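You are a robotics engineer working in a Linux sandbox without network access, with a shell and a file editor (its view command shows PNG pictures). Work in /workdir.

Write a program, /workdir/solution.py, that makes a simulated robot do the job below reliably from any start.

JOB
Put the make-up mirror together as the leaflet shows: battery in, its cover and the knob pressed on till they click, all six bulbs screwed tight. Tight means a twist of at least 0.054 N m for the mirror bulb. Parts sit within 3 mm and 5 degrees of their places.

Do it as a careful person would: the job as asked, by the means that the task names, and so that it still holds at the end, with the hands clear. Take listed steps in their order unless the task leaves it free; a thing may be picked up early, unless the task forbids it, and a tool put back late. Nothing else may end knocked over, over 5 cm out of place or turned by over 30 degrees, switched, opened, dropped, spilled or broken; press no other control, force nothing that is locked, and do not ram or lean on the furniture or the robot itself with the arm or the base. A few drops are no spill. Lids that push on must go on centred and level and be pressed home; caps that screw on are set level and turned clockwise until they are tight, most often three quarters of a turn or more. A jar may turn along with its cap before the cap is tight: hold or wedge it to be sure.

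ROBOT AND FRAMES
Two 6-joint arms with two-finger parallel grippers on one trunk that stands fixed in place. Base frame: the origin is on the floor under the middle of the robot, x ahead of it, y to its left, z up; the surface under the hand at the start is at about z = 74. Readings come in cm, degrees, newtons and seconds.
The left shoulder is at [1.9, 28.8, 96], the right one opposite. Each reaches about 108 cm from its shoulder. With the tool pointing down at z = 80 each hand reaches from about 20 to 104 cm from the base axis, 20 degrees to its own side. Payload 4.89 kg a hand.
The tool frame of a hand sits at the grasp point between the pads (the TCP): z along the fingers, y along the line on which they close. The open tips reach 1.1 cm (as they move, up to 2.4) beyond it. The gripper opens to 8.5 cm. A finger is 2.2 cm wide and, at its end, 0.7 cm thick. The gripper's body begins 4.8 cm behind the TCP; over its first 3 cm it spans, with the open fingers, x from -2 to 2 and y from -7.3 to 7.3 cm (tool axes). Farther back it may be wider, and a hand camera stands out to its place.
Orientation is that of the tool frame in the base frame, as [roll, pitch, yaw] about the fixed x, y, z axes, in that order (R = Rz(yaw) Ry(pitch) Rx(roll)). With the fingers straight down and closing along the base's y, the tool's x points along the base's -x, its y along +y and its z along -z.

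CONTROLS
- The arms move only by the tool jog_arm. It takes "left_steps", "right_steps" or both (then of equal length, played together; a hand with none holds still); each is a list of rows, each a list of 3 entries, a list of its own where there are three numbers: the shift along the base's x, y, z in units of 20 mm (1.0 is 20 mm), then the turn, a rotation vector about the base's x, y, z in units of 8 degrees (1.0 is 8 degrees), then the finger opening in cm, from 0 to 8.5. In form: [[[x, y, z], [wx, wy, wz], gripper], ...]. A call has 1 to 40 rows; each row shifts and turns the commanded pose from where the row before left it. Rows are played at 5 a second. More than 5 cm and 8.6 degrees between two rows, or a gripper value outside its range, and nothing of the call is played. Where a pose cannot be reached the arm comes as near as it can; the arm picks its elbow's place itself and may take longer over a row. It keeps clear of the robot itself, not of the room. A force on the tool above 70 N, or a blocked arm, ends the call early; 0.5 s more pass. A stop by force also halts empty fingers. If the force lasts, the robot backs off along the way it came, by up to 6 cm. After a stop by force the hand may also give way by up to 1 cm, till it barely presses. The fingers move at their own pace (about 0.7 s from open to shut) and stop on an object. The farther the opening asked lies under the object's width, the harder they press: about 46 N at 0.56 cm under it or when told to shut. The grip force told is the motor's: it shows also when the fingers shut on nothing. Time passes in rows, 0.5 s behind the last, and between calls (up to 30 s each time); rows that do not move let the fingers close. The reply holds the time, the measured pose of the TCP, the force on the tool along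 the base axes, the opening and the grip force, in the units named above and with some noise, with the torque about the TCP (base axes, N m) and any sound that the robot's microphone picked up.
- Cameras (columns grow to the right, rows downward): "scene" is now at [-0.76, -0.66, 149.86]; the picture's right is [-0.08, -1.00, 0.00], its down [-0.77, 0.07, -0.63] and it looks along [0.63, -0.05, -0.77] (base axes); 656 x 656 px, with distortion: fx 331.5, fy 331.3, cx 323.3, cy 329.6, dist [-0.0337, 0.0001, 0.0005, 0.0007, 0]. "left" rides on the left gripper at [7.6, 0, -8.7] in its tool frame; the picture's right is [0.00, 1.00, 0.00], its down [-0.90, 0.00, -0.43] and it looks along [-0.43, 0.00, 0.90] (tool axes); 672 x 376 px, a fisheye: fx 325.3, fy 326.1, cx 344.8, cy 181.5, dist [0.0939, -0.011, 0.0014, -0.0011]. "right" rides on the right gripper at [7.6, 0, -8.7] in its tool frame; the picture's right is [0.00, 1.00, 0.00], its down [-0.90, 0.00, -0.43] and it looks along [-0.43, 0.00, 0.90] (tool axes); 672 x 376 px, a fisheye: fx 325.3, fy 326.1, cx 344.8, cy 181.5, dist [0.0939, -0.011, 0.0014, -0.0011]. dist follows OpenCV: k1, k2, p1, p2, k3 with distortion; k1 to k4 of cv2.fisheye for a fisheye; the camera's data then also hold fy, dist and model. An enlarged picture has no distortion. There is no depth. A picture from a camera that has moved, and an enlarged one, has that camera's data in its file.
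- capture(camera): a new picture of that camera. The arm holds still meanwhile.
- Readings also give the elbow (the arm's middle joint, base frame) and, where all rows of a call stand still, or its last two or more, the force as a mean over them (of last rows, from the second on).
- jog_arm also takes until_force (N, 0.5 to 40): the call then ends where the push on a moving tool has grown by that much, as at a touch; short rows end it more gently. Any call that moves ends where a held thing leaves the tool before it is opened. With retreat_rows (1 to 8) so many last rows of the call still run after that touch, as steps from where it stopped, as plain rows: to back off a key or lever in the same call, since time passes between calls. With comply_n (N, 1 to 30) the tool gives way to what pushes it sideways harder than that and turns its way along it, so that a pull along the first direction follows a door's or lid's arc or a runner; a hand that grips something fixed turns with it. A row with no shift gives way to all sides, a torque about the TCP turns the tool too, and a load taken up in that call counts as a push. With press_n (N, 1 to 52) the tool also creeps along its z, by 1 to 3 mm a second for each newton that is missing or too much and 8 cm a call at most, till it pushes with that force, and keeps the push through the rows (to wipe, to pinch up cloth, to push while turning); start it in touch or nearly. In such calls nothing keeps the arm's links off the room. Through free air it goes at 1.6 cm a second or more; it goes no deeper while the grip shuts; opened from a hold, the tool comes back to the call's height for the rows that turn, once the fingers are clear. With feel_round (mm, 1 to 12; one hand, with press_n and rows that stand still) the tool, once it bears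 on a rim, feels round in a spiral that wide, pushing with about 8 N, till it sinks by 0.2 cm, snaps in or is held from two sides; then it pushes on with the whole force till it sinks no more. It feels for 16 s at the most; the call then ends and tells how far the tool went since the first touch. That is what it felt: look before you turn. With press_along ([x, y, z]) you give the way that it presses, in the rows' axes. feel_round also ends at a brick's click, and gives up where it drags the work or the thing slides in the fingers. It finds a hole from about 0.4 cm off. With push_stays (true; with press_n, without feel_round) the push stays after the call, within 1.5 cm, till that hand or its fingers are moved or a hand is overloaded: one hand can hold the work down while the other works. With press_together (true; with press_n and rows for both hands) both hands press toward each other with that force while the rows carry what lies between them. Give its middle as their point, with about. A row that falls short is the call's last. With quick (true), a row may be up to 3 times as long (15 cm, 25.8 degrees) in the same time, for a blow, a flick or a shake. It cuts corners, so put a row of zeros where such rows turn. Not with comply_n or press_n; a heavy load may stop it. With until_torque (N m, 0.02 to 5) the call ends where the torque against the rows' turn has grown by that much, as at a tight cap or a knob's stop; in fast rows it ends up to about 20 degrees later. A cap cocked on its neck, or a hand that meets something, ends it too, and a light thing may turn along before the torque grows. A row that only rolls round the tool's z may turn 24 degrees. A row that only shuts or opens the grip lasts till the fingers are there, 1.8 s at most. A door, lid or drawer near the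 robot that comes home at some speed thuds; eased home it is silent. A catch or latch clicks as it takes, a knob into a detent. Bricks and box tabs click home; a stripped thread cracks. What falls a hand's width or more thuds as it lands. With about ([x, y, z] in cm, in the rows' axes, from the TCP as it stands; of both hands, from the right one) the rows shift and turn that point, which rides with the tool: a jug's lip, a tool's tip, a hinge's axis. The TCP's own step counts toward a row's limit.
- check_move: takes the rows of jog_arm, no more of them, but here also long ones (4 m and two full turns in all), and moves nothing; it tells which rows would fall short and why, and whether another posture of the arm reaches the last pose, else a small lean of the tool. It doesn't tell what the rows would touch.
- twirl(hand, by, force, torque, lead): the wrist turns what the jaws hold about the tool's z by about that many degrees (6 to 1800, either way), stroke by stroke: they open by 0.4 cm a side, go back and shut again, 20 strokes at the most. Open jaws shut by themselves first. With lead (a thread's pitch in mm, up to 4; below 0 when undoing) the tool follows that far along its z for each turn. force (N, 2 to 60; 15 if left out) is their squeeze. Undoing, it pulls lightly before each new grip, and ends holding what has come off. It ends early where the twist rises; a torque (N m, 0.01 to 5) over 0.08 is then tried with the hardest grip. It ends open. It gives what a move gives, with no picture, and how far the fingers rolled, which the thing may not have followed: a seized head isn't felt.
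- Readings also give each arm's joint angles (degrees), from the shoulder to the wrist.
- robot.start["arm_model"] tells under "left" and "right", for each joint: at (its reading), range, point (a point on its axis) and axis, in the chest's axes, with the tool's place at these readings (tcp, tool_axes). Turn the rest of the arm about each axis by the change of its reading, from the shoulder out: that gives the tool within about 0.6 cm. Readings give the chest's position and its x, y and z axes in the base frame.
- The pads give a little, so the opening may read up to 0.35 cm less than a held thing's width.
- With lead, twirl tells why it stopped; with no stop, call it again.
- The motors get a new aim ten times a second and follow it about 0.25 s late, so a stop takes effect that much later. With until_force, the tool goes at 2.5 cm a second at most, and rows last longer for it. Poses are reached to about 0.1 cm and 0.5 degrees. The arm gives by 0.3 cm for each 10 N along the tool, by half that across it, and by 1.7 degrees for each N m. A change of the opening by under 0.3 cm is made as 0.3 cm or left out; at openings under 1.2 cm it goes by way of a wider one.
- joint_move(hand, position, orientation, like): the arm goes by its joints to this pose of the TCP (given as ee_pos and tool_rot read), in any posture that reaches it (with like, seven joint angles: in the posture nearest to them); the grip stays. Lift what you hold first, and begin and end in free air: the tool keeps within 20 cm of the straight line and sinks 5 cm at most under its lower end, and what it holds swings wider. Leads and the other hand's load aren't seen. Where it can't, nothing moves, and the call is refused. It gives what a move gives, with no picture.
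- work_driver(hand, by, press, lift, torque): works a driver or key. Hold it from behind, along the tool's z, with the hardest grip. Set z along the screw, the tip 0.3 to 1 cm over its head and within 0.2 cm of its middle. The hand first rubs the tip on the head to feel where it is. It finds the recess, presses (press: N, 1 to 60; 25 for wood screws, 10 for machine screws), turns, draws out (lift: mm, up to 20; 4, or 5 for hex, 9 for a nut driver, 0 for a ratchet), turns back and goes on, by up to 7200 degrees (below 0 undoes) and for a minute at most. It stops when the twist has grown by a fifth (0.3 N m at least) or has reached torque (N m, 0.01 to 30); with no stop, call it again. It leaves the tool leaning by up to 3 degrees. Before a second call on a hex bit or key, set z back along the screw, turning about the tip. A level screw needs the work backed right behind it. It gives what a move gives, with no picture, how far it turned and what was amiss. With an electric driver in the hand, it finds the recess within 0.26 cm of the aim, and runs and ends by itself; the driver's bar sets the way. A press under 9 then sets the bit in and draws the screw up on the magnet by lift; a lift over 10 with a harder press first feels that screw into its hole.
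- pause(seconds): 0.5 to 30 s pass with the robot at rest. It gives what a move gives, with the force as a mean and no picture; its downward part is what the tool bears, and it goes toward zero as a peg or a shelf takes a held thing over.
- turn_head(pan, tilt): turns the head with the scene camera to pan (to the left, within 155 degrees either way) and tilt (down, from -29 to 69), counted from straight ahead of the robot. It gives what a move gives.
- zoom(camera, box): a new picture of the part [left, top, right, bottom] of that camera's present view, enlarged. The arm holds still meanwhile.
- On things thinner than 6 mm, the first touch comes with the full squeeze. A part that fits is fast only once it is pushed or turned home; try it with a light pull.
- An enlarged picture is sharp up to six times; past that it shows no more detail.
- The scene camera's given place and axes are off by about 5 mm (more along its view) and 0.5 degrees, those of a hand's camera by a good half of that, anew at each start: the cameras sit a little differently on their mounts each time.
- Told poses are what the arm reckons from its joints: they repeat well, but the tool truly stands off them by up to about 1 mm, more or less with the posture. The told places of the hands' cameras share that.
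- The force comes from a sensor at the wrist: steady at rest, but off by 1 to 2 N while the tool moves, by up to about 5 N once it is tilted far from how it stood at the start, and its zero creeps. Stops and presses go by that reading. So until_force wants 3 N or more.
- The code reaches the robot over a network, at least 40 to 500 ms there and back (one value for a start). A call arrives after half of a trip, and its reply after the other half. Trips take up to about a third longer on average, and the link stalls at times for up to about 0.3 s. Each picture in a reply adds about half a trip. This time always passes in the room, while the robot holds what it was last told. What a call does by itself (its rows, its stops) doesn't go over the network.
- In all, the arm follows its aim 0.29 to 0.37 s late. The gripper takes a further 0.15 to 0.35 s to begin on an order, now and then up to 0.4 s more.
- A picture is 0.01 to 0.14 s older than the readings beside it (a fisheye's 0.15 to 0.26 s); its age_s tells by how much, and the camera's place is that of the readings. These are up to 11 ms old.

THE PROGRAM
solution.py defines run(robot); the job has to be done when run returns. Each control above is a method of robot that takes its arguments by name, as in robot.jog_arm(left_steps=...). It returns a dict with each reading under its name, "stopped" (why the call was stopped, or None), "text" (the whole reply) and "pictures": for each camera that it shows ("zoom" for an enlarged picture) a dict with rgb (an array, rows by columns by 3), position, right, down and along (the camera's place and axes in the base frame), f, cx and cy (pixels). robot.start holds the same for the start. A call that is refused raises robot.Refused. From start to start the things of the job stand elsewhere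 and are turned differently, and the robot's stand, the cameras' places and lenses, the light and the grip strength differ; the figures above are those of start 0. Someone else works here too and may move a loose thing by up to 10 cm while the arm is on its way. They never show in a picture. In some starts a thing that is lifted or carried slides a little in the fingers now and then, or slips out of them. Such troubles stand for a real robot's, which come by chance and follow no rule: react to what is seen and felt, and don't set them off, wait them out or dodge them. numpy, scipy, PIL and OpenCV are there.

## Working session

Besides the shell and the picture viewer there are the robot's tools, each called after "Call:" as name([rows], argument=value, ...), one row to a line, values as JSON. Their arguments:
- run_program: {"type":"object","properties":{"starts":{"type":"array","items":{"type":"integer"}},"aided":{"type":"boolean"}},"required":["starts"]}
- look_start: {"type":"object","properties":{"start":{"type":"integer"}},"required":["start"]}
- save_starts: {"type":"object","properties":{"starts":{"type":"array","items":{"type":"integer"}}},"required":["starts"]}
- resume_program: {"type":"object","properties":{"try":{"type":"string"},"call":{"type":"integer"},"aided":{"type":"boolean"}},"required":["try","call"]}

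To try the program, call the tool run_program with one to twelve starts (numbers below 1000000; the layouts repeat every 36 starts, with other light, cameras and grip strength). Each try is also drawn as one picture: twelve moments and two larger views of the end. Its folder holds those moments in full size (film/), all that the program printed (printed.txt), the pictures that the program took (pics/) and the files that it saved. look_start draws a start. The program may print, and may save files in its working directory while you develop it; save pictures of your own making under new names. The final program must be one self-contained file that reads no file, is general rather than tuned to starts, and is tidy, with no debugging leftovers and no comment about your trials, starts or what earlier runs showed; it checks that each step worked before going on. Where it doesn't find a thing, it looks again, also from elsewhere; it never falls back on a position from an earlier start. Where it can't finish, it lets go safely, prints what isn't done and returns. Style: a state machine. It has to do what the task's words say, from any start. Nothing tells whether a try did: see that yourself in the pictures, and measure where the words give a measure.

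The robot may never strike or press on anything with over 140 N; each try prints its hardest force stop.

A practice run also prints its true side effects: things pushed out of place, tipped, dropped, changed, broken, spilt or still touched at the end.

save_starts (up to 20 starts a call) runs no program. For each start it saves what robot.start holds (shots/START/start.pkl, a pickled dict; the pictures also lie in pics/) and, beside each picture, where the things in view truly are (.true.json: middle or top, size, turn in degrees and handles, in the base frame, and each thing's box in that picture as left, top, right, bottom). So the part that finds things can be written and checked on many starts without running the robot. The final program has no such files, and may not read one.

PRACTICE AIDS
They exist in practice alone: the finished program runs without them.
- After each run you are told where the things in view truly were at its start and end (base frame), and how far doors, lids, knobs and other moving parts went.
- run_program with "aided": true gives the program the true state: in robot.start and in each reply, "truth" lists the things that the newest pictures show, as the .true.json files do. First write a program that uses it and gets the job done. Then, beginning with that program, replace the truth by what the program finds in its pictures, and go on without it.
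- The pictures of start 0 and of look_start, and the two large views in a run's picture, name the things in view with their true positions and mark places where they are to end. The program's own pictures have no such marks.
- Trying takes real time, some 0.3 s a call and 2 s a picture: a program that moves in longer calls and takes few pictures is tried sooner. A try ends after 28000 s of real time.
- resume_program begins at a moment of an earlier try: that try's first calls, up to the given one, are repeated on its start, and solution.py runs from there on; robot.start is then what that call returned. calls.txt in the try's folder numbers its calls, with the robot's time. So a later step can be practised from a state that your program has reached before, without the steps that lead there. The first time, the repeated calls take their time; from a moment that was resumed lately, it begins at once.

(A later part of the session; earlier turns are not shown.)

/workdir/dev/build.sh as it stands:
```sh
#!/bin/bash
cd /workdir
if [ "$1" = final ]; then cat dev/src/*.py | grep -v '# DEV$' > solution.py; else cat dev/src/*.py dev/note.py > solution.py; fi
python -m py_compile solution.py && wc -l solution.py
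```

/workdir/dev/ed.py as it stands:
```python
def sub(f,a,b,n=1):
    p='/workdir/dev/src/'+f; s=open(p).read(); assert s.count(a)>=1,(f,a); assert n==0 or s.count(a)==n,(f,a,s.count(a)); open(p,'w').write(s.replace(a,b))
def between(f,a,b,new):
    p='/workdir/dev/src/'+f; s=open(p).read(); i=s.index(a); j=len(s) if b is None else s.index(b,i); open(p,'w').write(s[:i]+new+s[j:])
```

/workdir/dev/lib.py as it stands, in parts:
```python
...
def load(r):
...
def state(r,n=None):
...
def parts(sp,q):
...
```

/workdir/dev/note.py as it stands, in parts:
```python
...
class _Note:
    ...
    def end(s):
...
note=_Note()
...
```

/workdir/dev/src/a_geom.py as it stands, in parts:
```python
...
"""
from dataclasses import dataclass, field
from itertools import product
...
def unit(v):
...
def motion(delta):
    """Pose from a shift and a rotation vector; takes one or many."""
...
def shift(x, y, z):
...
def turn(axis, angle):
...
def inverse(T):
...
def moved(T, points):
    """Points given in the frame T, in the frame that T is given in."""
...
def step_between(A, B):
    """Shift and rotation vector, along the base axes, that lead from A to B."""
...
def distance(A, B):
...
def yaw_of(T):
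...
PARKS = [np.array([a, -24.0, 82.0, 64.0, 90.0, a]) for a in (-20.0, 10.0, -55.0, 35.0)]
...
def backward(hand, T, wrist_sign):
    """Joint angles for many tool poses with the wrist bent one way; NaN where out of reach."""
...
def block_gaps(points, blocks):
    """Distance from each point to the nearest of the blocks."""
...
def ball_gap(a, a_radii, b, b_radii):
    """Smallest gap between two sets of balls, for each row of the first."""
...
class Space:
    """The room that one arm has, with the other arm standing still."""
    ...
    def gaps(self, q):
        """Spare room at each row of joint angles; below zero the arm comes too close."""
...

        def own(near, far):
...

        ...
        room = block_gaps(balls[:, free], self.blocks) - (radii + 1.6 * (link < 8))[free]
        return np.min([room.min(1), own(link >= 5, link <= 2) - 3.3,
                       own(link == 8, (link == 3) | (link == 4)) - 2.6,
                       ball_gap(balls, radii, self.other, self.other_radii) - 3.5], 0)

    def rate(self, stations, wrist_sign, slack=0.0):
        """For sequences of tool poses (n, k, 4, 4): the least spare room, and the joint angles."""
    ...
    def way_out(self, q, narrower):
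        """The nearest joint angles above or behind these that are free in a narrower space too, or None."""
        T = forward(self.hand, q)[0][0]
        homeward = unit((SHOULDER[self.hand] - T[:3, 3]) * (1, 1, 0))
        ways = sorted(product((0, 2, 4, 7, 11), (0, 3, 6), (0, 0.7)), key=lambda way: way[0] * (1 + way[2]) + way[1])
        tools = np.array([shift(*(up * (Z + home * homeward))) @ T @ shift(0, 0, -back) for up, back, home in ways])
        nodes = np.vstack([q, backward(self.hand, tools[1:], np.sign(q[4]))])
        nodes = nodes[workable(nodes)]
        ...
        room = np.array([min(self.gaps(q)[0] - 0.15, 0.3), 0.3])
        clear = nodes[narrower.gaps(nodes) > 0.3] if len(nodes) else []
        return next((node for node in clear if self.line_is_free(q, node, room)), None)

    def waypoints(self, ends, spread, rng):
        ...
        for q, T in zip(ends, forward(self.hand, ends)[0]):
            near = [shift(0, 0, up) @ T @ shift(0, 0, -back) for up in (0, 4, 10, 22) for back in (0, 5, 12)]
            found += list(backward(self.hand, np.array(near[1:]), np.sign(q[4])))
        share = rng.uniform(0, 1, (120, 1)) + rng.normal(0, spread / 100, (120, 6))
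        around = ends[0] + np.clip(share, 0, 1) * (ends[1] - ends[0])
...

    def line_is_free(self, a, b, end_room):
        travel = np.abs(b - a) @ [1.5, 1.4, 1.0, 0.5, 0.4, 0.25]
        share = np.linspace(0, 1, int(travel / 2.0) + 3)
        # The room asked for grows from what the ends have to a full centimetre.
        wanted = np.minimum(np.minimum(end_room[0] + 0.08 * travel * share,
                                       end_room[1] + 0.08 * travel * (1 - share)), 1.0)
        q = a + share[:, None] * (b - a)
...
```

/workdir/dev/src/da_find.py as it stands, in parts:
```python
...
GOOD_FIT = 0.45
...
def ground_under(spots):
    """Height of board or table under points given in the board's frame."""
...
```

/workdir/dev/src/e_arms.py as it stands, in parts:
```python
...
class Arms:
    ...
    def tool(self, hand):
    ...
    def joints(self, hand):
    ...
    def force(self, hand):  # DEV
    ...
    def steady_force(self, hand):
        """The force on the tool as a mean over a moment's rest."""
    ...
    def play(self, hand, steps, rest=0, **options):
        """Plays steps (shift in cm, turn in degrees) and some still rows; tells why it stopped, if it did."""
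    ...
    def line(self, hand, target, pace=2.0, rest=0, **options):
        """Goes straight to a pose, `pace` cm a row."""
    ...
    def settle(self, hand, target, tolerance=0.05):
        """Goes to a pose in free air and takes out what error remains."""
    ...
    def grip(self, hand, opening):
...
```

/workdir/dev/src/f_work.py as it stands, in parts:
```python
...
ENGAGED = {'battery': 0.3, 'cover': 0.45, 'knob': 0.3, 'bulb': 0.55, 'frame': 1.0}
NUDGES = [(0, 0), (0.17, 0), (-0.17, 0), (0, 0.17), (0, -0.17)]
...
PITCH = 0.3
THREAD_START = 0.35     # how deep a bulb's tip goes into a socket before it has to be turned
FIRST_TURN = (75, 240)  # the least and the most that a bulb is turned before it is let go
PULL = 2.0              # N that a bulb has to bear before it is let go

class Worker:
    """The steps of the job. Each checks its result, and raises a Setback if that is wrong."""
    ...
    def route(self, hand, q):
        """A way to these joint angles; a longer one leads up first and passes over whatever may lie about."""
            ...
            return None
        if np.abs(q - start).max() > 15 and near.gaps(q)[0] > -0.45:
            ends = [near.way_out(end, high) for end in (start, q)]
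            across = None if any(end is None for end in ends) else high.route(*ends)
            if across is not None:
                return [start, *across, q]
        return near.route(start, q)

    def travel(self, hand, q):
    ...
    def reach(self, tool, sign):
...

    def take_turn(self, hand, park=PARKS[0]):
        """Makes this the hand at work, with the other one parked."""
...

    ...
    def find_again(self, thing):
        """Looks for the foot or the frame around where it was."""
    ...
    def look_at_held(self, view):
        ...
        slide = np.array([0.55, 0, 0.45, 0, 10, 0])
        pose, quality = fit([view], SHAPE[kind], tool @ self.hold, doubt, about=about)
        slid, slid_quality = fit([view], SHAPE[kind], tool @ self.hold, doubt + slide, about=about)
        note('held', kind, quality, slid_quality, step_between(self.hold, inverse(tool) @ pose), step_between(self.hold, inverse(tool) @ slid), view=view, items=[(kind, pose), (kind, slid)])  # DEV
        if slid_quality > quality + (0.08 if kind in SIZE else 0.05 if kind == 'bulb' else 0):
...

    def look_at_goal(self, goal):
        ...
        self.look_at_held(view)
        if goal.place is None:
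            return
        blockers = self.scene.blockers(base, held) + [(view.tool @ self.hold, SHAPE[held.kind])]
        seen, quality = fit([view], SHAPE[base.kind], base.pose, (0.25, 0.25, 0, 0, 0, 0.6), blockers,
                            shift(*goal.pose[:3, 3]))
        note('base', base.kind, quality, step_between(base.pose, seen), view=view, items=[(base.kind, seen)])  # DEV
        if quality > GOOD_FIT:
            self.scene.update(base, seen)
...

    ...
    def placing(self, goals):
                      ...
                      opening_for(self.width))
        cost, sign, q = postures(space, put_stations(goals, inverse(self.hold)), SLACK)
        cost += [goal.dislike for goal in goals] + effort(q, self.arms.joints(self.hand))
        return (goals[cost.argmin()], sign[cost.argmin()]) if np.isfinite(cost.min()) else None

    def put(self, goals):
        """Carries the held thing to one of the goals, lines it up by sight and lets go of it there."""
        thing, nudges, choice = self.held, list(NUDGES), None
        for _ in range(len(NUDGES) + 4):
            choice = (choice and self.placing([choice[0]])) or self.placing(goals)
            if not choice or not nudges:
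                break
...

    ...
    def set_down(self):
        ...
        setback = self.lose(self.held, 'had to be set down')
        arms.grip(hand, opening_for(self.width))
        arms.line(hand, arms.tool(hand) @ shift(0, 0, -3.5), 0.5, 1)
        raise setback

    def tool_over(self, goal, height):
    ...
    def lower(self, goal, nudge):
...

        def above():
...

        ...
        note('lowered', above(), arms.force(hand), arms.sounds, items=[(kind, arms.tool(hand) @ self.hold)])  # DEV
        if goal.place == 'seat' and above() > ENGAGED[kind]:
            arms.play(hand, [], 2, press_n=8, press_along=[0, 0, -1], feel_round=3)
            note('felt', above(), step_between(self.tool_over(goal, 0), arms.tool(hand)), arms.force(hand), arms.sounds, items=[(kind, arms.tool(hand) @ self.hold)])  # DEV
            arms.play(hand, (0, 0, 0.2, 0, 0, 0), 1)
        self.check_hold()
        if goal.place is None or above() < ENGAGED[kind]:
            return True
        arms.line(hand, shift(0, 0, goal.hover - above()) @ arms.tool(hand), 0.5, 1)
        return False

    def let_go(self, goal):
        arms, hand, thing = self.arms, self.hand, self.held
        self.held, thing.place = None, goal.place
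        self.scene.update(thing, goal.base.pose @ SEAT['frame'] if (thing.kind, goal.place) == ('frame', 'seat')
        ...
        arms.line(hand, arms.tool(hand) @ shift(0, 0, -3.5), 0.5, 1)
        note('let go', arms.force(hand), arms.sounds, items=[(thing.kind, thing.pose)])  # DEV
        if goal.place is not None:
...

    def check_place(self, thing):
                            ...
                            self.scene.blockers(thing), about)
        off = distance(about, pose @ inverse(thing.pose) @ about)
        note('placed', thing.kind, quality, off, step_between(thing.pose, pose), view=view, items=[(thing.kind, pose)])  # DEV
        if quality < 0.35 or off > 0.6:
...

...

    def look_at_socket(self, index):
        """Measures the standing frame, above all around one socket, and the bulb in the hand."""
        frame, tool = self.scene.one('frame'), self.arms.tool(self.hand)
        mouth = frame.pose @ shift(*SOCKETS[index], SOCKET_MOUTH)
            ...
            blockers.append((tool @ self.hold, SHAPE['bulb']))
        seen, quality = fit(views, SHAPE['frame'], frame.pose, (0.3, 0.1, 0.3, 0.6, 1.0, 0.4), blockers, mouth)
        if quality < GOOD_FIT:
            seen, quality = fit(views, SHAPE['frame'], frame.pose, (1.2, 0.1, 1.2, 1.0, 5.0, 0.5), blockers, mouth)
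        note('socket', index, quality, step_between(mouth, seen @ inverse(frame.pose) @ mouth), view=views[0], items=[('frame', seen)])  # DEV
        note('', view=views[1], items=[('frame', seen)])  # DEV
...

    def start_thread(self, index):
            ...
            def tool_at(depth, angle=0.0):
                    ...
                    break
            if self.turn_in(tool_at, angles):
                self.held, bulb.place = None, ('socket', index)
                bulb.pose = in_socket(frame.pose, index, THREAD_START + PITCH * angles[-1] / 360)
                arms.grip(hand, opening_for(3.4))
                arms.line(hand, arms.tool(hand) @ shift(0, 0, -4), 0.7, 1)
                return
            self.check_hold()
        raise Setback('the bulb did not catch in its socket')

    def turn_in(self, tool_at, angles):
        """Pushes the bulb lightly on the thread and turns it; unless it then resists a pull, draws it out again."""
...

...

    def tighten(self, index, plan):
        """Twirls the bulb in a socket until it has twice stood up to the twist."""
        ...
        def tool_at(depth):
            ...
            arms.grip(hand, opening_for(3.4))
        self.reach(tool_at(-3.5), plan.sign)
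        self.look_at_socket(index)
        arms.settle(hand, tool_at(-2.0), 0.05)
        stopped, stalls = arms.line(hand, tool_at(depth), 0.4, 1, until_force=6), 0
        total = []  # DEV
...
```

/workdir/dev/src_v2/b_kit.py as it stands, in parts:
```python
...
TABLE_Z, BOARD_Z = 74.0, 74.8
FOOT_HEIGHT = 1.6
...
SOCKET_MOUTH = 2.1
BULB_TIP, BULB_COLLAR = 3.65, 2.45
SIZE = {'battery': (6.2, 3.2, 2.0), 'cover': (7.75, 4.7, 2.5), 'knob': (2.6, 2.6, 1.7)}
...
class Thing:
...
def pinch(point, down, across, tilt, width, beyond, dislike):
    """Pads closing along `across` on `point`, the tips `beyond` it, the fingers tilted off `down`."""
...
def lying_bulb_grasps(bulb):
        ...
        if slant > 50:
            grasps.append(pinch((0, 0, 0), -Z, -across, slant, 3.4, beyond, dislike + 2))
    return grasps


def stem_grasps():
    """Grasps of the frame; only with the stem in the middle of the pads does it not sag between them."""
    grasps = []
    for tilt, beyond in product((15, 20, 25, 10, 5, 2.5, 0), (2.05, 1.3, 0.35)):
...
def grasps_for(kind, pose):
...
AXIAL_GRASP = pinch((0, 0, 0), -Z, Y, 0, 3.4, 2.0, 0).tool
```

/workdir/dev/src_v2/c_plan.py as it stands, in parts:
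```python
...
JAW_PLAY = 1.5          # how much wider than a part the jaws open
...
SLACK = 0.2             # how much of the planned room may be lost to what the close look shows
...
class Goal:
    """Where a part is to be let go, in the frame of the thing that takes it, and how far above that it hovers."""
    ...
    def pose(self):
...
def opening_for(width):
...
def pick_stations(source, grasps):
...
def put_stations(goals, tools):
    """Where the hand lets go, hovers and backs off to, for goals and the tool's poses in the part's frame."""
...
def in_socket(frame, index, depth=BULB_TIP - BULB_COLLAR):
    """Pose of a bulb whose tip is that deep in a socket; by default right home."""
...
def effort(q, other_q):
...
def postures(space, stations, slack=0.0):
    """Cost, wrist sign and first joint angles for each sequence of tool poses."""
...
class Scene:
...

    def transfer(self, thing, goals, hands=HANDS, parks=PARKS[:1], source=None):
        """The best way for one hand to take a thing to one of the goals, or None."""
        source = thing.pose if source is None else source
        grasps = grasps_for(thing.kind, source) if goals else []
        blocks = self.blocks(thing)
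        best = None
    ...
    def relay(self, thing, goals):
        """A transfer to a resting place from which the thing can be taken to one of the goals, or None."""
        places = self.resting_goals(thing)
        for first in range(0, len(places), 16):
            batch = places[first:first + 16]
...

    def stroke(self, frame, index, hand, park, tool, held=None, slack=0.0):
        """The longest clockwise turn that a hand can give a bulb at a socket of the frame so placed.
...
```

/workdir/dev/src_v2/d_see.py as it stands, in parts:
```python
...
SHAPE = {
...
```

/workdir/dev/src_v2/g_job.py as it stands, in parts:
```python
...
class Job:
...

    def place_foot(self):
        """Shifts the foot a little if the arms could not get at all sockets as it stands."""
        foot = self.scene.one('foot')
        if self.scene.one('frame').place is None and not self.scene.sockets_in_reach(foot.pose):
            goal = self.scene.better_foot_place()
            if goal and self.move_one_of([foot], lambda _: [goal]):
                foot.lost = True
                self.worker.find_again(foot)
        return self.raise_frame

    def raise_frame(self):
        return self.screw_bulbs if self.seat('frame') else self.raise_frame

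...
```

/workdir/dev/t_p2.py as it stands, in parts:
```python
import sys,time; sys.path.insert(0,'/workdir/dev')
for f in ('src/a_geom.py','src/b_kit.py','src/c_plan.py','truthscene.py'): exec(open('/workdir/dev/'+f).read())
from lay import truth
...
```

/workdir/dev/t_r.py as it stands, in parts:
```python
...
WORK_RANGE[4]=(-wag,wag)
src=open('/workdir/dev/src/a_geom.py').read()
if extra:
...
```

View /workdir/v1.png

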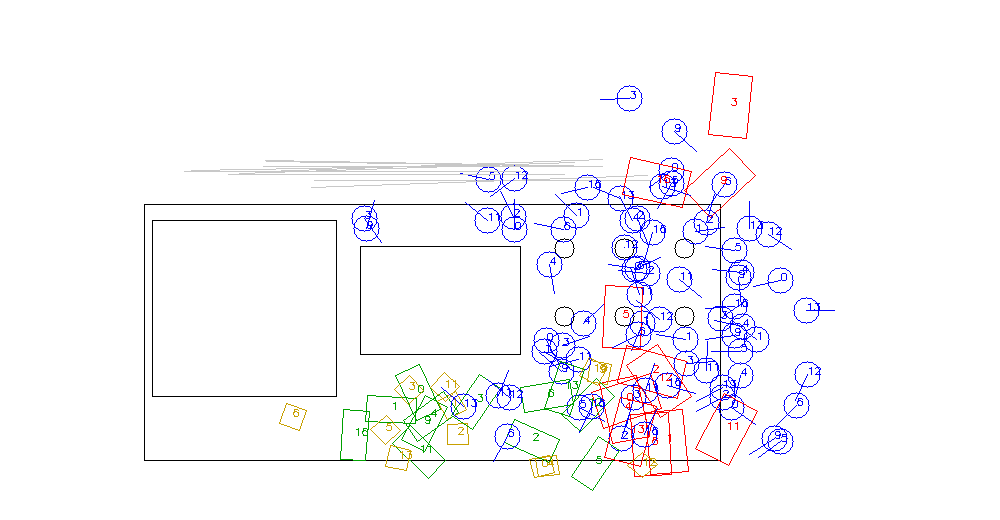

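```bash
cd /workdir && python - <<'E'
exec(open('dev/ed.py').read())
sub('b_kit.py',"""            grasps.append(pinch((0, 0, 0), -Z, -across, slant, 3.4, beyond, dislike + 2))
    return grasps
""","""            grasps.append(pinch((0, 0, 0), -Z, -across, slant, 3.4, beyond, dislike + 2))
    down = unit(-bulb[2, :3] * (1, 1, 0))
    for way, tilt, beyond in product((1, -1), (0, -15, 15, -30, 30), (1.0, 0.7)):
        grasps.append(pinch((0, 0, (BULB_CROWN - BULB_TIP) / 2), down, way * Z, tilt, BULB_CROWN + BULB_TIP, beyond,
                            4 + abs(tilt) / 30 + (1 - beyond)))
    return grasps
""")
sub('b_kit.py',"BULB_TIP, BULB_COLLAR = 3.65, 2.45","BULB_CROWN, BULB_COLLAR, BULB_TIP = 2.05, 2.45, 3.65     # how far each is from the middle of the globe")
E
grep -n "pinch((0, 0, 0), -Z" dev/src/b_kit.py; python - <<'E'
exec(open('/workdir/dev/lib.py').read())
sc,d=state('018_start5',200)
b=[b for b in sc.every('bulb') if not b.place][0]
for g in grasps_for('bulb',b.pose)[:3]+grasps_for('bulb',b.pose)[-20::5]: print((b.pose@g.tool)[:3,:].T.round(2).tolist(),g.width)
print(b.pose)
E
```

```text
95:        grasps.append(pinch((0, 0, 0), -Z, across, -slant, 3.4, beyond, dislike))
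97:            grasps.append(pinch((0, 0, 0), -Z, -across, slant, 3.4, beyond, dislike + 2))
129:        return [pinch((0, 0, 0), -Z, T[:3, 1], -lean, 3.4, 2.0, lean / 5) for lean in LEANS for T in SAME[kind]]
133:AXIAL_GRASP = pinch((0, 0, 0), -Z, Y, 0, 3.4, 2.0, 0).tool
[[0.55, 0.37, 0.75], [0.55, -0.83, -0.0], [0.62, 0.41, -0.67], [88.36, -9.31, 76.63]] 3.4
[[0.55, 0.37, 0.75], [0.55, -0.83, -0.0], [0.62, 0.41, -0.67], [88.14, -9.46, 76.86]] 3.4
[[0.66, 0.2, 0.72], [0.53, -0.81, -0.26], [0.53, 0.55, -0.64], [88.48, -9.5, 76.6]] 3.4
[[0.55, -0.83, -0.0], [-0.83, -0.55, 0.03], [-0.02, -0.02, -1.0], [89.88, -8.3, 76.69]] 5.699999999999999
[[0.54, -0.8, 0.26], [-0.83, -0.55, 0.03], [0.12, -0.23, -0.97], [89.7, -8.03, 76.94]] 5.699999999999999
[[-0.55, 0.83, 0.0], [0.83, 0.55, -0.03], [-0.02, -0.02, -1.0], [89.88, -8.3, 76.69]] 5.699999999999999
[[-0.53, 0.81, 0.26], [0.83, 0.55, -0.03], [-0.17, 0.2, -0.97], [90.07, -8.57, 76.94]] 5.699999999999999
[[ 0.55 -0.   -0.83 89.19]
 [-0.83  0.06 -0.55 -8.76]
 [ 0.05  1.    0.03 75.74]
 [ 0.    0.    0.    1.  ]]
```

```bash
cd /workdir && cat > dev/t_mc.py <<'E'
exec(open('/workdir/dev/lib.py').read())
S=pickle.load(open('/workdir/dev/layouts.pkl','rb')); rng=np.random.default_rng(int(sys.argv[1]))
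if len(sys.argv)>3: JAW_PLAY=float(sys.argv[3])
pts=np.array([(inverse(v[0][1])@p)[:2,3] for v in S.values() for k,p,_ in v if k=='bulb'])
for r,n in (('018_start5',200),('018_start19',230)):
    sc,d=state(r,n)
    for b in sc.every('bulb'):
        if not b.place and sys.argv[1]=='0':
            g=sc.ring_goals(sc.free_rings(b)); p=sc.transfer(b,g) or sc.relay(b,g); print(r,p and (p.hand,p.grasp.width,p.goal.place))
cnt={}
t0=time.time()
while time.time()-t0<float(sys.argv[2]):
    v=S[list(S)[rng.integers(len(S))]]; sc=Scene(); sc.things=[Thing(*t) for t in v[:4]]; B=sc.things[0].pose
    xy=pts[rng.integers(len(pts))]+rng.normal(0,2,2)
    T=shift(*xy,ground_under(np.r_[xy,0])+1.7)@turn(Z,rng.uniform(0,360))@turn(X,90 if rng.random()<.85 else 70)
    if not sc.has_room('bulb',B@T,-0.3): continue
    b=Thing('bulb',B@T); sc.things.append(b); g=sc.ring_goals(sc.free_rings(b))
    p=sc.transfer(b,g); k='direct'
    if not p: p=sc.relay(b,g); k='none' if not p else 'relay%.0f'%p.grasp.width
    cnt[k]=cnt.get(k,0)+1
    if k=='none': print(B[:2,3].round(),round(yaw_of(B)),xy.round(1),T[:3,2].round(1),flush=True)
print(cnt)
E
python dev/t_mc.py 0 240 > /tmp/m0.txt & python dev/t_mc.py 0 240 0.8 > /tmp/m1.txt; wait; cat /tmp/m0.txt /tmp/m1.txt
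```

```text
018_start5 ('right', 5.699999999999999, None)
018_start19 ('left', 5.699999999999999, None)
018_start19 ('right', 5.699999999999999, None)
[90. 13.] -135 [11.7 -2.9] [-0.8  0.6  0. ]
[90. 13.] -135 [12.1  5.5] [0.4 0.9 0.3]
[80.  2.] -135 [ 6.4 15.2] [-0.9 -0.1  0.3]
[90. 13.] -135 [-11.   11.5] [1.  0.2 0. ]
[80.  2.] -135 [-10.5   9. ] [-0.6 -0.7  0.3]
[90. 13.] -135 [-10.3  11.9] [-0.8 -0.5  0. ]
[83. 20.] -135 [ 5.2 15.4] [0.8 0.6 0. ]
{'direct': 604, 'none': 7, 'relay3': 32, 'relay6': 8}
018_start5 ('right', 5.699999999999999, None)
018_start19 ('left', 5.699999999999999, None)
018_start19 ('right', 5.699999999999999, None)
[90. 13.] -135 [12.1  5.5] [0.4 0.9 0.3]
[83. 13.] -135 [9.3 8.6] [ 0.9 -0.4  0.3]
[80.  2.] -135 [ 6.4 15.2] [-0.9 -0.1  0.3]
[90. 13.] -135 [-11.   11.5] [1.  0.2 0. ]
[83.  6.] -135 [11.8  2.1] [ 0.3 -0.9  0.3]
[80.  2.] -135 [-10.5   9. ] [-0.6 -0.7  0.3]
[90. 13.] -135 [-10.3  11.9] [-0.8 -0.5  0. ]
[80.  2.] -135 [ 7.4 14.4] [0.8 0.7 0. ]
[83. 20.] -135 [ 5.2 15.4] [0.8 0.6 0. ]
{'direct': 599, 'relay3': 40, 'relay6': 6, 'none': 9}
```

```bash
cd /workdir && python - <<'E'
exec(open('dev/ed.py').read())
sub('b_kit.py',"""    down = unit(-bulb[2, :3] * (1, 1, 0))
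    for way, tilt, beyond in product((1, -1), (0, -15, 15, -30, 30), (1.0, 0.7)):
        grasps.append(pinch((0, 0, (BULB_CROWN - BULB_TIP) / 2), down, way * Z, tilt, BULB_CROWN + BULB_TIP, beyond,
                            4 + abs(tilt) / 30 + (1 - beyond)))
    return grasps
""",'''    return grasps


def awkward_bulb_grasps(bulb):
    """Grasps that only serve to get a lying bulb out of a tight spot: askew on the globe, or end to end."""
    up = bulb[2, :3]
    side, grasps = unit(np.cross(up, Z)), []
    for way, tilt, lean, beyond in product((1, -1), (0, -20, 20, -40, 40), (0, -12, 12, -24, 24), (0.8, 0.45)):
        dislike = 4 + abs(tilt) / 40 + abs(lean) / 30 + 3 * (1 - beyond)
        for skew in (0, -20, 20, -38, 38):
            across = turn(up, skew)[:3, :3] @ (turn(Z, lean)[:3, :3] @ side)
            down = unit(-up + across * (up @ across))
            grasps.append(pinch((0, 0, 0), down, way * across, tilt, 3.4, beyond, dislike + abs(skew) / 20))
        if lean == 0:
            grasps.append(pinch((0, 0, (BULB_CROWN - BULB_TIP) / 2), unit(-up * (1, 1, 0)), way * Z, tilt,
                                BULB_CROWN + BULB_TIP, beyond + 0.2, dislike + 2))
    return grasps
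''')
sub('c_plan.py',"""parks=PARKS[:1], source=None):
        \"\"\"The best way for one hand to take a thing to one of the goals, or None.\"\"\"
        source = thing.pose if source is None else source
        grasps = grasps_for(thing.kind, source) if goals else []
""","""parks=PARKS[:1], source=None, grasps=None):
        \"\"\"The best way for one hand to take a thing to one of the goals, or None.\"\"\"
        source = thing.pose if source is None else source
        grasps = grasps or grasps_for(thing.kind, source) if goals else []
""")
between('c_plan.py',"        places = self.resting_goals(thing)\n","    def stroke(",'''        places, choices = self.resting_goals(thing), [grasps_for(thing.kind, thing.pose)]
        if thing.kind == 'bulb' and thing.place is None:
            choices.append(awkward_bulb_grasps(thing.pose))
        for grasps, first in product(map(partial(self.usable, thing), choices), range(0, len(places), 16)):
            batch = places[first:first + 16]
            while grasps and (step := self.transfer(thing, batch, grasps=grasps)):
                if self.transfer(thing, goals, source=step.goal.pose):
                    return step
                batch = [goal for goal in batch if goal is not step.goal]
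        return None

    def usable(self, thing, grasps):
        """The least disliked of the grasps by which a hand can take the thing."""
        def reached(grasp, hand):
            space = Space(hand, self.blocks(thing), PARKS[0], opening_for(grasp.width))
            return np.isfinite(postures(space, pick_stations(thing.pose, [grasp]))[0][0])

''')
E
sed -n '/def transfer/,/def stroke/p' dev/src/c_plan.py | head -5
```

```text
    def transfer(self, thing, goals, hands=HANDS, parks=PARKS[:1], source=None, grasps=None):
        """The best way for one hand to take a thing to one of the goals, or None."""
        source = thing.pose if source is None else source
        grasps = grasps or grasps_for(thing.kind, source) if goals else []
        blocks = self.blocks(thing)
```

```bash
cd /workdir && python - <<'E'
exec(open('dev/ed.py').read())
sub('c_plan.py',"        grasps = grasps or grasps_for(thing.kind, source) if goals else []\n","        grasps = (grasps or grasps_for(thing.kind, source)) if goals else []\n")
between('c_plan.py',"        places, choices = self.resting_goals(thing)","    def stroke(",'''        places, choices = self.resting_goals(thing), [grasps_for(thing.kind, thing.pose)]
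        if thing.kind == 'bulb' and thing.place is None:
            choices.append(awkward_bulb_grasps(thing.pose))
        choices = [grasps for grasps in choices if self.transfer(thing, [Goal(thing, np.eye(4))], grasps=grasps)]
        for grasps, first in product(choices, range(0, len(places), 16)):
            batch = places[first:first + 16]
            while step := self.transfer(thing, batch, grasps=grasps):
                if self.transfer(thing, goals, source=step.goal.pose):
                    return step
                batch = [goal for goal in batch if goal is not step.goal]
        return None

''')
E
python dev/t_mc.py 0 300 > /tmp/m0.txt & python dev/t_mc.py 1 300 > /tmp/m1.txt; wait; cat /tmp/m0.txt /tmp/m1.txt
```

```text
018_start5 ('right', 5.699999999999999, None)
018_start19 ('left', 5.699999999999999, None)
018_start19 ('right', 5.699999999999999, None)
[80.  2.] -135 [ 6.4 15.2] [-0.9 -0.1  0.3]
[90. 13.] -135 [-11.   11.5] [1.  0.2 0. ]
[80.  2.] -135 [-10.5   9. ] [-0.6 -0.7  0.3]
[90. 13.] -135 [-10.3  11.9] [-0.8 -0.5  0. ]
{'direct': 849, 'relay3': 53, 'relay6': 6, 'none': 4}
[83.  6.] -135 [-12.6  13.8] [-0.8  0.6  0. ]
[83.  6.] -135 [-9.7  8.5] [-0.5 -0.8  0.3]
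[80.  2.] -135 [-11.3   6.7] [-0.  -0.9  0.3]
[50. 13.] -90 [22.5 26.7] [-0.1 -0.9  0.3]
{'direct': 794, 'relay3': 63, 'relay6': 10, 'none': 4}
```

```bash
cd /workdir && python - <<'E'
exec(open('dev/ed.py').read())
# 3: sideways exits, limited back-off
between('a_geom.py',"        ways = sorted(product((0, 2, 4, 7, 11)","        nodes = np.vstack([q, backward","""        ways = sorted(product((0, 2, 4, 7, 11), (0, 3, 6), (0, 0.7), (0, 3.5, -3.5)),
                      key=lambda way: way[0] * (1 + way[2]) + way[1] + 3 * abs(way[3]))
        tools = np.array([shift(*(up * (Z + home * homeward))) @ T @ shift(aside, 0, -back)
                          for up, back, home, aside in ways])
""")
sub('a_geom.py',"""for up in (0, 4, 10, 22) for back in (0, 5, 12)]
""","""for up in (0, 4, 10, 22) for back in (0, 5, 12)]
            near += [T @ shift(aside, 0, 0) for aside in (4, -4)]
""")
sub('f_work.py',"""    def take_turn(self""",'''    def farthest_behind(self, tool, sign, most):
        """The pose farthest back along the fingers, by `most` at the most, for which the arm has room."""
        tools = tool @ motion([(0, 0, -back, 0, 0, 0) for back in np.arange(most, 1.5, -0.5)])
        return tools[np.argmax(self.space(self.hand).rate(tools[:, None], sign)[0] >= 0)]

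    def release(self, width):
        """Opens the jaws a little wider than a thing and draws them back from it."""
        arms, hand = self.arms, self.hand
        arms.grip(hand, opening_for(width))
        arms.line(hand, self.farthest_behind(arms.tool(hand), np.sign(arms.joints(hand)[4]), 3.5), 0.5, 1)

    def take_turn(self''')
sub('f_work.py',"""        arms.grip(hand, opening_for(self.width))
        arms.line(hand, arms.tool(hand) @ shift(0, 0, -3.5), 0.5, 1)
""","""        self.release(self.width)
""",2)
sub('f_work.py',"""                arms.grip(hand, opening_for(3.4))
                arms.line(hand, arms.tool(hand) @ shift(0, 0, -4), 0.7, 1)
                return
""","""                return self.release(GLOBE)
""")
sub('f_work.py',"""        arms.grip(hand, opening_for(3.4))
        arms.line(hand, arms.tool(hand) @ shift(0, 0, -4), 0.7, 1)
        bulb.pose =""","""        self.release(GLOBE)
        bulb.pose =""")
sub('f_work.py',"""        self.reach(tool_at(-3.5), plan.sign)
        self.look_at_socket(index)
        arms.settle(hand, tool_at(-2.0), 0.05)
""","""        self.reach(self.farthest_behind(tool_at(0.5), plan.sign, 4.0), plan.sign)
        self.look_at_socket(index)
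        arms.settle(hand, tool_at(-1.5), 0.05)
""")
sub('f_work.py','opening_for(3.4)','opening_for(GLOBE)',0)
sub('c_plan.py','opening_for(3.4)','opening_for(GLOBE)',0)
sub('b_kit.py',', 3.4, beyond',', GLOBE, beyond',0)
sub('b_kit.py',', 3.4, 2.0,',', GLOBE, 2.0,',0)
sub('b_kit.py','BULB_CROWN, BULB_COLLAR, BULB_TIP =','GLOBE = 3.4     # across\nBULB_CROWN, BULB_COLLAR, BULB_TIP =')
sub('f_work.py',"""    def let_go(self, goal):
        arms, hand, thing = self.arms, self.hand, self.held
""","""    def let_go(self, goal):
        thing = self.held
""")
sub('f_work.py',"note('let go', arms.force(hand), arms.sounds,","note('let go', self.arms.force(self.hand), self.arms.sounds,")
# 4: the foot under the frame
sub('f_work.py',"""        if goal.place is None:
            return
        blockers = self.scene.blockers(base, held)""","""        if goal.place is None or held.kind == 'frame':      # the frame hides the foot
            return
        blockers = self.scene.blockers(base, held)""")
sub('f_work.py',"""        if goal.place == 'seat' and above() > ENGAGED[kind]:
            arms.play(hand, [], 2, press_n=8, press_along=[0, 0, -1], feel_round=3)
""","""        if goal.place and above() > ENGAGED[kind]:
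            arms.play(hand, [], 2, press_n=8, press_along=[0, 0, -1], feel_round=2 if kind == 'bulb' else 3)
""")
sub('f_work.py',"""        if goal.place is None or above() < ENGAGED[kind]:
            return True
""","""        if goal.place is None:
            return True
        if above() < ENGAGED[kind]:
            felt = step_between(self.tool_over(goal, 0), arms.tool(hand))
            self.scene.update(goal.base, shift(*felt[:2], 0) @ goal.base.pose)
            return True
""")
sub('f_work.py',"""        off = distance(about, pose @ inverse(thing.pose) @ about)
""","""        off = step_between(about, pose @ inverse(thing.pose) @ about)[:3]
        off = abs(off[2]) if thing.kind == 'frame' else np.linalg.norm(off)      # the foot may slide with the frame
""")
between('g_job.py',"    def place_foot(self):","    def raise_frame",'''    def place_foot(self):
        """Measures the foot anew, and shifts it a little if the arms could not get at all sockets as it stands."""
        foot = self.scene.one('foot')
        if self.scene.one('frame').place is None:
            self.worker.find_again(foot)
            goal = None if self.scene.sockets_in_reach(foot.pose) else self.scene.better_foot_place()
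            if goal and self.move_one_of([foot], lambda _: [goal]):
                foot.lost = True
                self.worker.find_again(foot)
        return self.raise_frame

''')
# 5: line of sight
sub('f_work.py',"""        cost += [goal.dislike for goal in goals] + effort(q, self.arms.joints(self.hand))
""","""        sight = moved(stations[:, 1], np.linspace(CAMERA[:3, 3], self.hold[:3, 3], 12)[:-2])
        cost += [goal.dislike for goal in goals] + effort(q, self.arms.joints(self.hand))
        cost += np.clip(1.8 - block_gaps(sight, space.blocks).min(1), 0, 3)
""")
sub('f_work.py',"""        cost, sign, q = postures(space, put_stations(goals, inverse(self.hold)), SLACK)
""","""        stations = put_stations(goals, inverse(self.hold))
        cost, sign, q = postures(space, stations, SLACK)
""")
sub('f_work.py',"""        thing, nudges, choice = self.held, list(NUDGES), None
""","""        thing, nudges, choice = self.held, list(NUDGES), None
        if thing.kind == 'bulb':        # from higher up the camera sees past the bulbs that stand about
            goals = goals + [replace(goal, hover=goal.hover + 3, dislike=goal.dislike + 0.6) for goal in goals]
""")
sub('a_geom.py','from dataclasses import dataclass, field','from dataclasses import dataclass, replace')
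sub('f_work.py',"""        pose, quality = fit([view], SHAPE[kind], tool @ self.hold, doubt, about=about)
        slid, slid_quality = fit([view], SHAPE[kind], tool @ self.hold, doubt + slide, about=about)
""","""        blockers = [(bulb.pose, SHAPE['bulb']) for bulb in self.scene.every('bulb') if bulb is not self.held]
        pose, quality = fit([view], SHAPE[kind], tool @ self.hold, doubt, blockers, about)
        slid, slid_quality = fit([view], SHAPE[kind], tool @ self.hold, doubt + slide, blockers, about)
""")
# 2: pull test
sub('f_work.py',"PULL = 2.0 ","PULL = 1.5 ")
between('f_work.py',"    def look_at_socket(self, index):","        frame, tool = self.scene.one('frame'), self.arms.tool(self.hand)",'''    def look_at_socket(self, index, pulled=0.0):
        """Measures the standing frame, above all around one socket, and the bulb in the hand.

        The frame stands where it was, or has followed a pull by `pulled`.
        """
''')
between('f_work.py',"        seen, quality = fit(views, SHAPE['frame'], frame.pose, (0.3, 0.1","        note('socket'","""        for doubt in ((0.3, 0.1, 0.3, 0.6 + 2 * pulled, 1.0, 0.4), (1.2, 0.1, 1.2, 1.0, 5.0, 0.5)):
            seen, quality = best_of(fit(views, SHAPE['frame'], frame.pose @ shift(0, 0, out), doubt, blockers, mouth)
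                                    for out in {0.0, pulled})
            if quality > GOOD_FIT:
                break
""")
sub('f_work.py',"if self.turn_in(tool_at, angles):","if self.turn_in(index, tool_at, angles):")
between('f_work.py',"    def turn_in(self","    def tighten(",'''    def depth_in(self, index):
        """How deep the held bulb's tip is in a socket."""
        mouth = in_socket(self.scene.one('frame').pose, index, 0)
        return -(inverse(mouth) @ self.arms.tool(self.hand) @ self.hold)[2, 3]

    def turn_in(self, index, tool_at, angles):
        """Pushes the bulb lightly on the thread and turns it; unless it then holds on, draws it out again."""
        arms, hand, frame = self.arms, self.hand, self.scene.one('frame')
        outward = frame.pose[:3, 2]
        # The frame gives way to the push, the more so the higher up it is pushed.
        pushed = THREAD_START + 0.1 + 0.008 * (in_socket(frame.pose, index)[2, 3] - BOARD_Z - FOOT_HEIGHT)
        free = arms.steady_force(hand) @ outward
        arms.line(hand, tool_at(pushed), 0.15, 1, until_force=5)
        note('in', self.depth_in(index), pushed, bool(arms.now['stopped']), arms.steady_force(hand) @ outward - free, items=[('bulb', arms.tool(hand) @ self.hold), ('frame', frame.pose)])  # DEV
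        if self.depth_in(index) > THREAD_START - 0.2:
            tools = np.array([tool_at(pushed + PITCH * angle / 360, angle) for angle in angles])
            arms.play(hand, step_between(tools[:-1], tools[1:]), 1)
            note('turned', self.depth_in(index), arms.now['stopped'], arms.steady_force(hand) @ outward - free, arms.sounds, items=[('bulb', arms.tool(hand) @ self.hold), ('frame', frame.pose)])  # DEV
            rest = THREAD_START + PITCH * angles[-1] / 360
            if self.holds_on(index, free, rest):
                arms.line(hand, shift(*(self.depth_in(index) - rest) * outward) @ arms.tool(hand), 0.3, 1)
                return True
        arms.line(hand, shift(*(self.depth_in(index) + 1.5) * outward) @ arms.tool(hand), 0.4, 1, until_force=6)
        return False

    def holds_on(self, index, free, rest):
        """Pulls lightly at the bulb: in the thread it resists, or else the light mirror is seen to follow it."""
        arms, hand, frame = self.arms, self.hand, self.scene.one('frame')
        standing, outward = frame.pose, frame.pose[:3, 2]
        for _ in range(7):
            arms.play(hand, (*0.16 * outward, 0, 0, 0), 1)
            pull = free - arms.steady_force(hand) @ outward
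            note('pull', self.depth_in(index), pull)  # DEV
            if pull > PULL:
                return True
        self.look_at_socket(index, max(rest - 0.1 - self.depth_in(index), 0))
        followed = self.depth_in(index) > 0.1
        note('followed', self.depth_in(index))  # DEV
        self.scene.update(frame, standing)
        return followed

''')
E
sed -n '/def lower/,/def check_place/p' dev/src/f_work.py; grep -n "field" dev/src/*.py | head -3
```

```text
    def lower(self, goal, nudge):
        """Lowers the held thing until it bears; if it has not gone into its place, lifts it again and says so."""
        arms, hand, kind = self.arms, self.hand, self.held.kind
        across = unit(arms.tool(hand)[:3, 1] * (1, 1, 0))
        aside = shift(*(nudge[0] * np.cross(across, Z) + nudge[1] * across))

        def above():
            return arms.tool(hand)[2, 3] - self.tool_over(goal, 0)[2, 3]

        arms.settle(hand, aside @ self.tool_over(goal, goal.hover - 0.6), 0.04)
        arms.sounds.clear()
        note('above', arms.force(hand), items=[(kind, arms.tool(hand) @ self.hold)])  # DEV
        arms.line(hand, aside @ self.tool_over(goal, -0.12 if goal.place else -0.6), 0.15, 1, until_force=5)
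        note('lowered', above(), arms.force(hand), arms.sounds, items=[(kind, arms.tool(hand) @ self.hold)])  # DEV
        if goal.place and above() > ENGAGED[kind]:
            arms.play(hand, [], 2, press_n=8, press_along=[0, 0, -1], feel_round=2 if kind == 'bulb' else 3)
            note('felt', above(), step_between(self.tool_over(goal, 0), arms.tool(hand)), arms.force(hand), arms.sounds, items=[(kind, arms.tool(hand) @ self.hold)])  # DEV
            arms.play(hand, (0, 0, 0.2, 0, 0, 0), 1)
        self.check_hold()
        if goal.place is None:
            return True
        if above() < ENGAGED[kind]:
            felt = step_between(self.tool_over(goal, 0), arms.tool(hand))
            self.scene.update(goal.base, shift(*felt[:2], 0) @ goal.base.pose)
            return True
        arms.line(hand, shift(0, 0, goal.hover - above()) @ arms.tool(hand), 0.5, 1)
        return False

    def let_go(self, goal):
        thing = self.held
        self.held, thing.place = None, goal.place
        self.scene.update(thing, goal.base.pose @ SEAT['frame'] if (thing.kind, goal.place) == ('frame', 'seat')
                          else goal.pose)
        self.release(self.width)
        note('let go', self.arms.force(self.hand), self.arms.sounds, items=[(thing.kind, thing.pose)])  # DEV
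        if goal.place is not None:
            self.check_place(thing)

    def check_place(self, thing):
dev/src/d_see.py:142:        self.fields = {}
dev/src/d_see.py:167:    def field(self, blur):
dev/src/d_see.py:170:        if blur not in self.fields:
```

```bash
cd /workdir && python - <<'E'
exec(open('dev/ed.py').read())
sub('f_work.py',"""        self.look_at_socket(index, max(rest - 0.1 - self.depth_in(index), 0))
        followed""","""        try:
            self.look_at_socket(index, max(rest - 0.1 - self.depth_in(index), 0))
        except Setback:
            return True     # in doubt it is safer to let go than to drag the mirror along
        followed""")
E
cat > dev/t_w.py <<'E'
exec(open('/workdir/dev/lib.py').read())
class FakeArms:
    def __init__(s,q,o): s.q=q; s.o=o
    def joints(s,h): return s.q[h]
    def opening(s,h): return s.o
for r in ('018_start11','018_start13'):
    sc,d=state(r); w=Worker.__new__(Worker); w.scene=sc; w.hand='left'; w.held=None; fr=sc.one('frame')
    p=sc.screwing(fr.pose,1)
    for a0 in (0,60,120,180,240,300):
        T=in_socket(fr.pose,1,.55)@turn(Z,-p.start-a0)@AXIAL_GRASP
        w.arms=FakeArms({'left':backward('left',T,p.sign)[0],'right':PARKS[0]},4.9)
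        B=w.farthest_behind(T,p.sign,3.5); w.arms.q['left']=backward('left',B,p.sign)[0]
        G=w.farthest_behind(in_socket(fr.pose,1,.5)@turn(Z,-p.start-105)@AXIAL_GRASP,p.sign,4.)
        t0=time.time(); R=w.route('left',backward('left',G,p.sign)[0]); R2=w.route('left',PARKS[0])
        print(r,a0,round(distance(B,T),1),None if R is None else len(R),None if R2 is None else len(R2),round(time.time()-t0,1))
E
python dev/t_w.py; dev/build.sh
```

```text
018_start11 0 3.0 None None 1.1
018_start11 60 3.0 None None 1.9
018_start11 120 3.0 2 None 0.9
018_start11 180 3.0 None None 1.1
018_start11 240 3.0 None None 1.1
018_start11 300 3.0 None None 1.1
018_start13 0 3.5 None None 1.1
018_start13 60 3.5 4 4 0.4
018_start13 120 3.5 2 None 0.9
018_start13 180 3.5 None None 1.1
018_start13 240 3.5 5 4 0.5
018_start13 300 3.5 None None 1.2
2186 solution.py
```

```bash
cd /workdir && cat > dev/t_w2.py <<'E'
exec(open('/workdir/dev/lib.py').read())
sc,d=state('018_start11'); fr=sc.one('frame'); p=sc.screwing(fr.pose,1); print(fr.pose[:3,3],fr.pose[:3,2],in_socket(fr.pose,1)[:3,3])
sp=Space('left',sc.blocks(),PARKS[0],4.9)
for a0 in (0,120,180):
    T=in_socket(fr.pose,1,.55)@turn(Z,-p.start-a0)@AXIAL_GRASP@shift(0,0,-3)
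    print(a0,'x',T[:3,0])
    for dv in ((0,0,0),(0,0,2),(0,0,4),(0,0,8),(0,0,14),(0,-3,0),(0,3,0),(0,6,0),(0,-6,0)):
        q=backward('left',shift(*dv)@T,p.sign); pr=parts(sp,q)
        print('   ',dv,q[0].round(0),{k:round(float(v[0]),1) for k,v in pr.items() if k not in('other','own834')})
E
python dev/t_w2.py
```

```text
[58.13 52.64 94.84] [-1.    0.02 -0.  ] [53.46 45.11 87.05]
0 x [ 0.01  0.26 -0.97]
    (0, 0, 0) [-54.  19. 160.  90. -35. 166.] {'room': 0.8, 'link': 8.0, 'robot': 5.3, 'own52': 0.6}
    (0, 0, 2) [-54.  11. 160.  82. -35. 166.] {'room': 0.6, 'link': 8.0, 'robot': 6.7, 'own52': 1.0}
    (0, 0, 4) [-54.   4. 159.  73. -35. 166.] {'room': 1.6, 'link': 8.0, 'robot': 8.2, 'own52': 1.3}
    (0, 0, 8) [-54.  -9. 157.  58. -35. 166.] {'room': 4.6, 'link': 8.0, 'robot': 9.6, 'own52': 0.8}
    (0, 0, 14) [-54. -23. 151.  38. -35. 166.] {'room': 4.5, 'link': 8.0, 'robot': 9.5, 'own52': 1.6}
    (0, -3, 0) [-46.  19. 161.  90. -43. 165.] {'room': -1.1, 'link': 8.0, 'robot': 5.3, 'own52': 0.2}
    (0, 3, 0) [-60.  19. 159.  89. -29. 166.] {'room': -1.0, 'link': 8.0, 'robot': 5.3, 'own52': 1.6}
    (0, 6, 0) [-65.  20. 157.  87. -24. 166.] {'room': 1.1, 'link': 8.0, 'robot': 5.3, 'own52': 3.0}
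    (0, -6, 0) [-37.  19. 161.  90. -52. 165.] {'room': 1.0, 'link': 8.0, 'robot': 5.3, 'own52': 0.4}
120 x [0.01 0.71 0.7 ]
    (0, 0, 0) [-54.  19. 160.  90. -35.  46.] {'room': 0.8, 'link': 8.0, 'robot': 5.3, 'own52': 0.6}
    (0, 0, 2) [-54.  11. 160.  82. -35.  46.] {'room': -0.3, 'link': 8.0, 'robot': 6.7, 'own52': 1.0}
    (0, 0, 4) [-54.   4. 159.  73. -35.  46.] {'room': 0.1, 'link': 8.0, 'robot': 8.2, 'own52': 1.3}
    (0, 0, 8) [-54.  -9. 157.  58. -35.  46.] {'room': 3.6, 'link': 8.0, 'robot': 9.6, 'own52': 0.8}
    (0, 0, 14) [-54. -23. 151.  38. -35.  46.] {'room': 4.2, 'link': 8.0, 'robot': 9.5, 'own52': 1.6}
    (0, -3, 0) [-46.  19. 161.  90. -43.  45.] {'room': -0.3, 'link': 8.0, 'robot': 5.3, 'own52': 0.2}
    (0, 3, 0) [-60.  19. 159.  89. -29.  46.] {'room': -0.2, 'link': 8.0, 'robot': 5.3, 'own52': 1.6}
    (0, 6, 0) [-65.  20. 157.  87. -24.  46.] {'room': 1.8, 'link': 8.0, 'robot': 5.3, 'own52': 3.0}
    (0, -6, 0) [-37.  19. 161.  90. -52.  45.] {'room': 1.7, 'link': 8.0, 'robot': 5.3, 'own52': 0.4}
180 x [-0.01 -0.26  0.97]
    (0, 0, 0) [-54.  19. 160.  90. -35. -14.] {'room': 0.8, 'link': 8.0, 'robot': 5.3, 'own52': 0.6}
    (0, 0, 2) [-54.  11. 160.  82. -35. -14.] {'room': 0.6, 'link': 8.0, 'robot': 6.7, 'own52': 1.0}
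    (0, 0, 4) [-54.   4. 159.  73. -35. -14.] {'room': 1.6, 'link': 8.0, 'robot': 8.2, 'own52': 1.3}
    (0, 0, 8) [-54.  -9. 157.  58. -35. -14.] {'room': 4.6, 'link': 8.0, 'robot': 9.6, 'own52': 0.8}
    (0, 0, 14) [-54. -23. 151.  38. -35. -14.] {'room': 4.5, 'link': 8.0, 'robot': 9.5, 'own52': 1.6}
    (0, -3, 0) [-46.  19. 161.  90. -43. -15.] {'room': -1.1, 'link': 8.0, 'robot': 5.3, 'own52': 0.2}
    (0, 3, 0) [-60.  19. 159.  89. -29. -14.] {'room': -1.0, 'link': 8.0, 'robot': 5.3, 'own52': 1.6}
    (0, 6, 0) [-65.  20. 157.  87. -24. -14.] {'room': 1.1, 'link': 8.0, 'robot': 5.3, 'own52': 3.0}
    (0, -6, 0) [-37.  19. 161.  90. -52. -15.] {'room': 1.0, 'link': 8.0, 'robot': 5.3, 'own52': 0.4}
```

```bash
cd /workdir && python - <<'E'
exec(open('dev/ed.py').read())
sub('a_geom.py',"""        return np.min([room.min(1), own(link >= 5, link <= 2) - 3.3,
                       own(link == 8, (link == 3) | (link == 4)) - 2.6,
                       ball_gap(balls, radii, self.other, self.other_radii) - 3.5], 0)
""","""        # The arm's own links are known exactly, so a little spare room between them counts as much.
        folded = np.minimum(own(link >= 5, link <= 2) - 3.3, own(link == 8, (link == 3) | (link == 4)) - 2.6)
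        return np.min([room.min(1), np.maximum(folded, 3 * folded),
                       ball_gap(balls, radii, self.other, self.other_radii) - 3.5], 0)
""")
sub('a_geom.py',"""        clear = nodes[narrower.gaps(nodes) > 0.3] if len(nodes) else []
        return next((node for node in clear if self.line_is_free(q, node, room)), None)
""","""        gaps = narrower.gaps(nodes) if len(nodes) else np.zeros(0)
        clear = [*nodes[gaps > 1.15], *nodes[(gaps > 0.3) & (gaps <= 1.15)]]
        return next((node for node in clear if self.line_is_free(q, node, room, 0.35)), None)
""")
sub('a_geom.py',"def line_is_free(self, a, b, end_room):","def line_is_free(self, a, b, end_room, most=1.0):")
sub('a_geom.py',"grows from what the ends have to a full centimetre.","grows from what the ends have to `most`.")
sub('a_geom.py',"(1 - share)), 1.0)","(1 - share)), most)")
sub('a_geom.py',"""            near += [T @ shift(aside, 0, 0) for aside in (4, -4)]
""","")
sub('a_geom.py',"nearest joint angles above or behind these that","nearest joint angles above, behind or beside these that")
sub('f_work.py',"""        if np.abs(q - start).max() > 15 and near.gaps(q)[0] > -0.45:
            ends = [near.way_out(end, high) for end in (start, q)]
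            across = None if any(end is None for end in ends) else high.route(*ends)
            if across is not None:
                return [start, *across, q]
        return near.route(start, q)
""","""        direct = near.route(start, q) if np.abs(q - start).max() <= 15 else None
        if direct is not None or near.gaps(q)[0] < -0.45:
            return direct
        for space in (high, near):
            ends = [near.way_out(end, space) for end in (start, q)]
            across = None if any(end is None for end in ends) else space.route(*ends)
            if across is not None:
                return [start, *across, q]
        return near.route(start, q)
""")
E
python dev/t_w.py; sed -n '/def way_out/,/def waypoints/p' dev/src/a_geom.py
```

```text
018_start11 0 3.0 5 4 0.1
018_start11 60 3.0 4 6 0.6
018_start11 120 3.0 4 5 0.2
018_start11 180 3.0 4 5 0.1
018_start11 240 3.0 5 6 0.7
018_start11 300 3.0 5 5 0.2
018_start13 0 3.5 5 4 0.1
018_start13 60 3.5 4 5 0.3
018_start13 120 3.5 4 5 0.2
018_start13 180 3.5 4 4 0.1
018_start13 240 3.5 5 5 0.4
018_start13 300 3.5 5 5 0.2
    def way_out(self, q, narrower):
        """The nearest joint angles above, behind or beside these that are free in a narrower space too, or None."""
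        T = forward(self.hand, q)[0][0]
        homeward = unit((SHOULDER[self.hand] - T[:3, 3]) * (1, 1, 0))
        ways = sorted(product((0, 2, 4, 7, 11), (0, 3, 6), (0, 0.7), (0, 3.5, -3.5)),
                      key=lambda way: way[0] * (1 + way[2]) + way[1] + 3 * abs(way[3]))
        tools = np.array([shift(*(up * (Z + home * homeward))) @ T @ shift(aside, 0, -back)
                          for up, back, home, aside in ways])
        nodes = np.vstack([q, backward(self.hand, tools[1:], np.sign(q[4]))])
        nodes = nodes[workable(nodes)]
        nodes = nodes[np.abs(nodes - q).max(1) < 45]
        room = np.array([min(self.gaps(q)[0] - 0.15, 0.3), 0.3])
        gaps = narrower.gaps(nodes) if len(nodes) else np.zeros(0)
        clear = [*nodes[gaps > 1.15], *nodes[(gaps > 0.3) & (gaps <= 1.15)]]
        return next((node for node in clear if self.line_is_free(q, node, room, 0.35)), None)

    def waypoints(self, ends, spread, rng):
```

```bash
cd /workdir && dev/build.sh
```

```text
2190 solution.py
```

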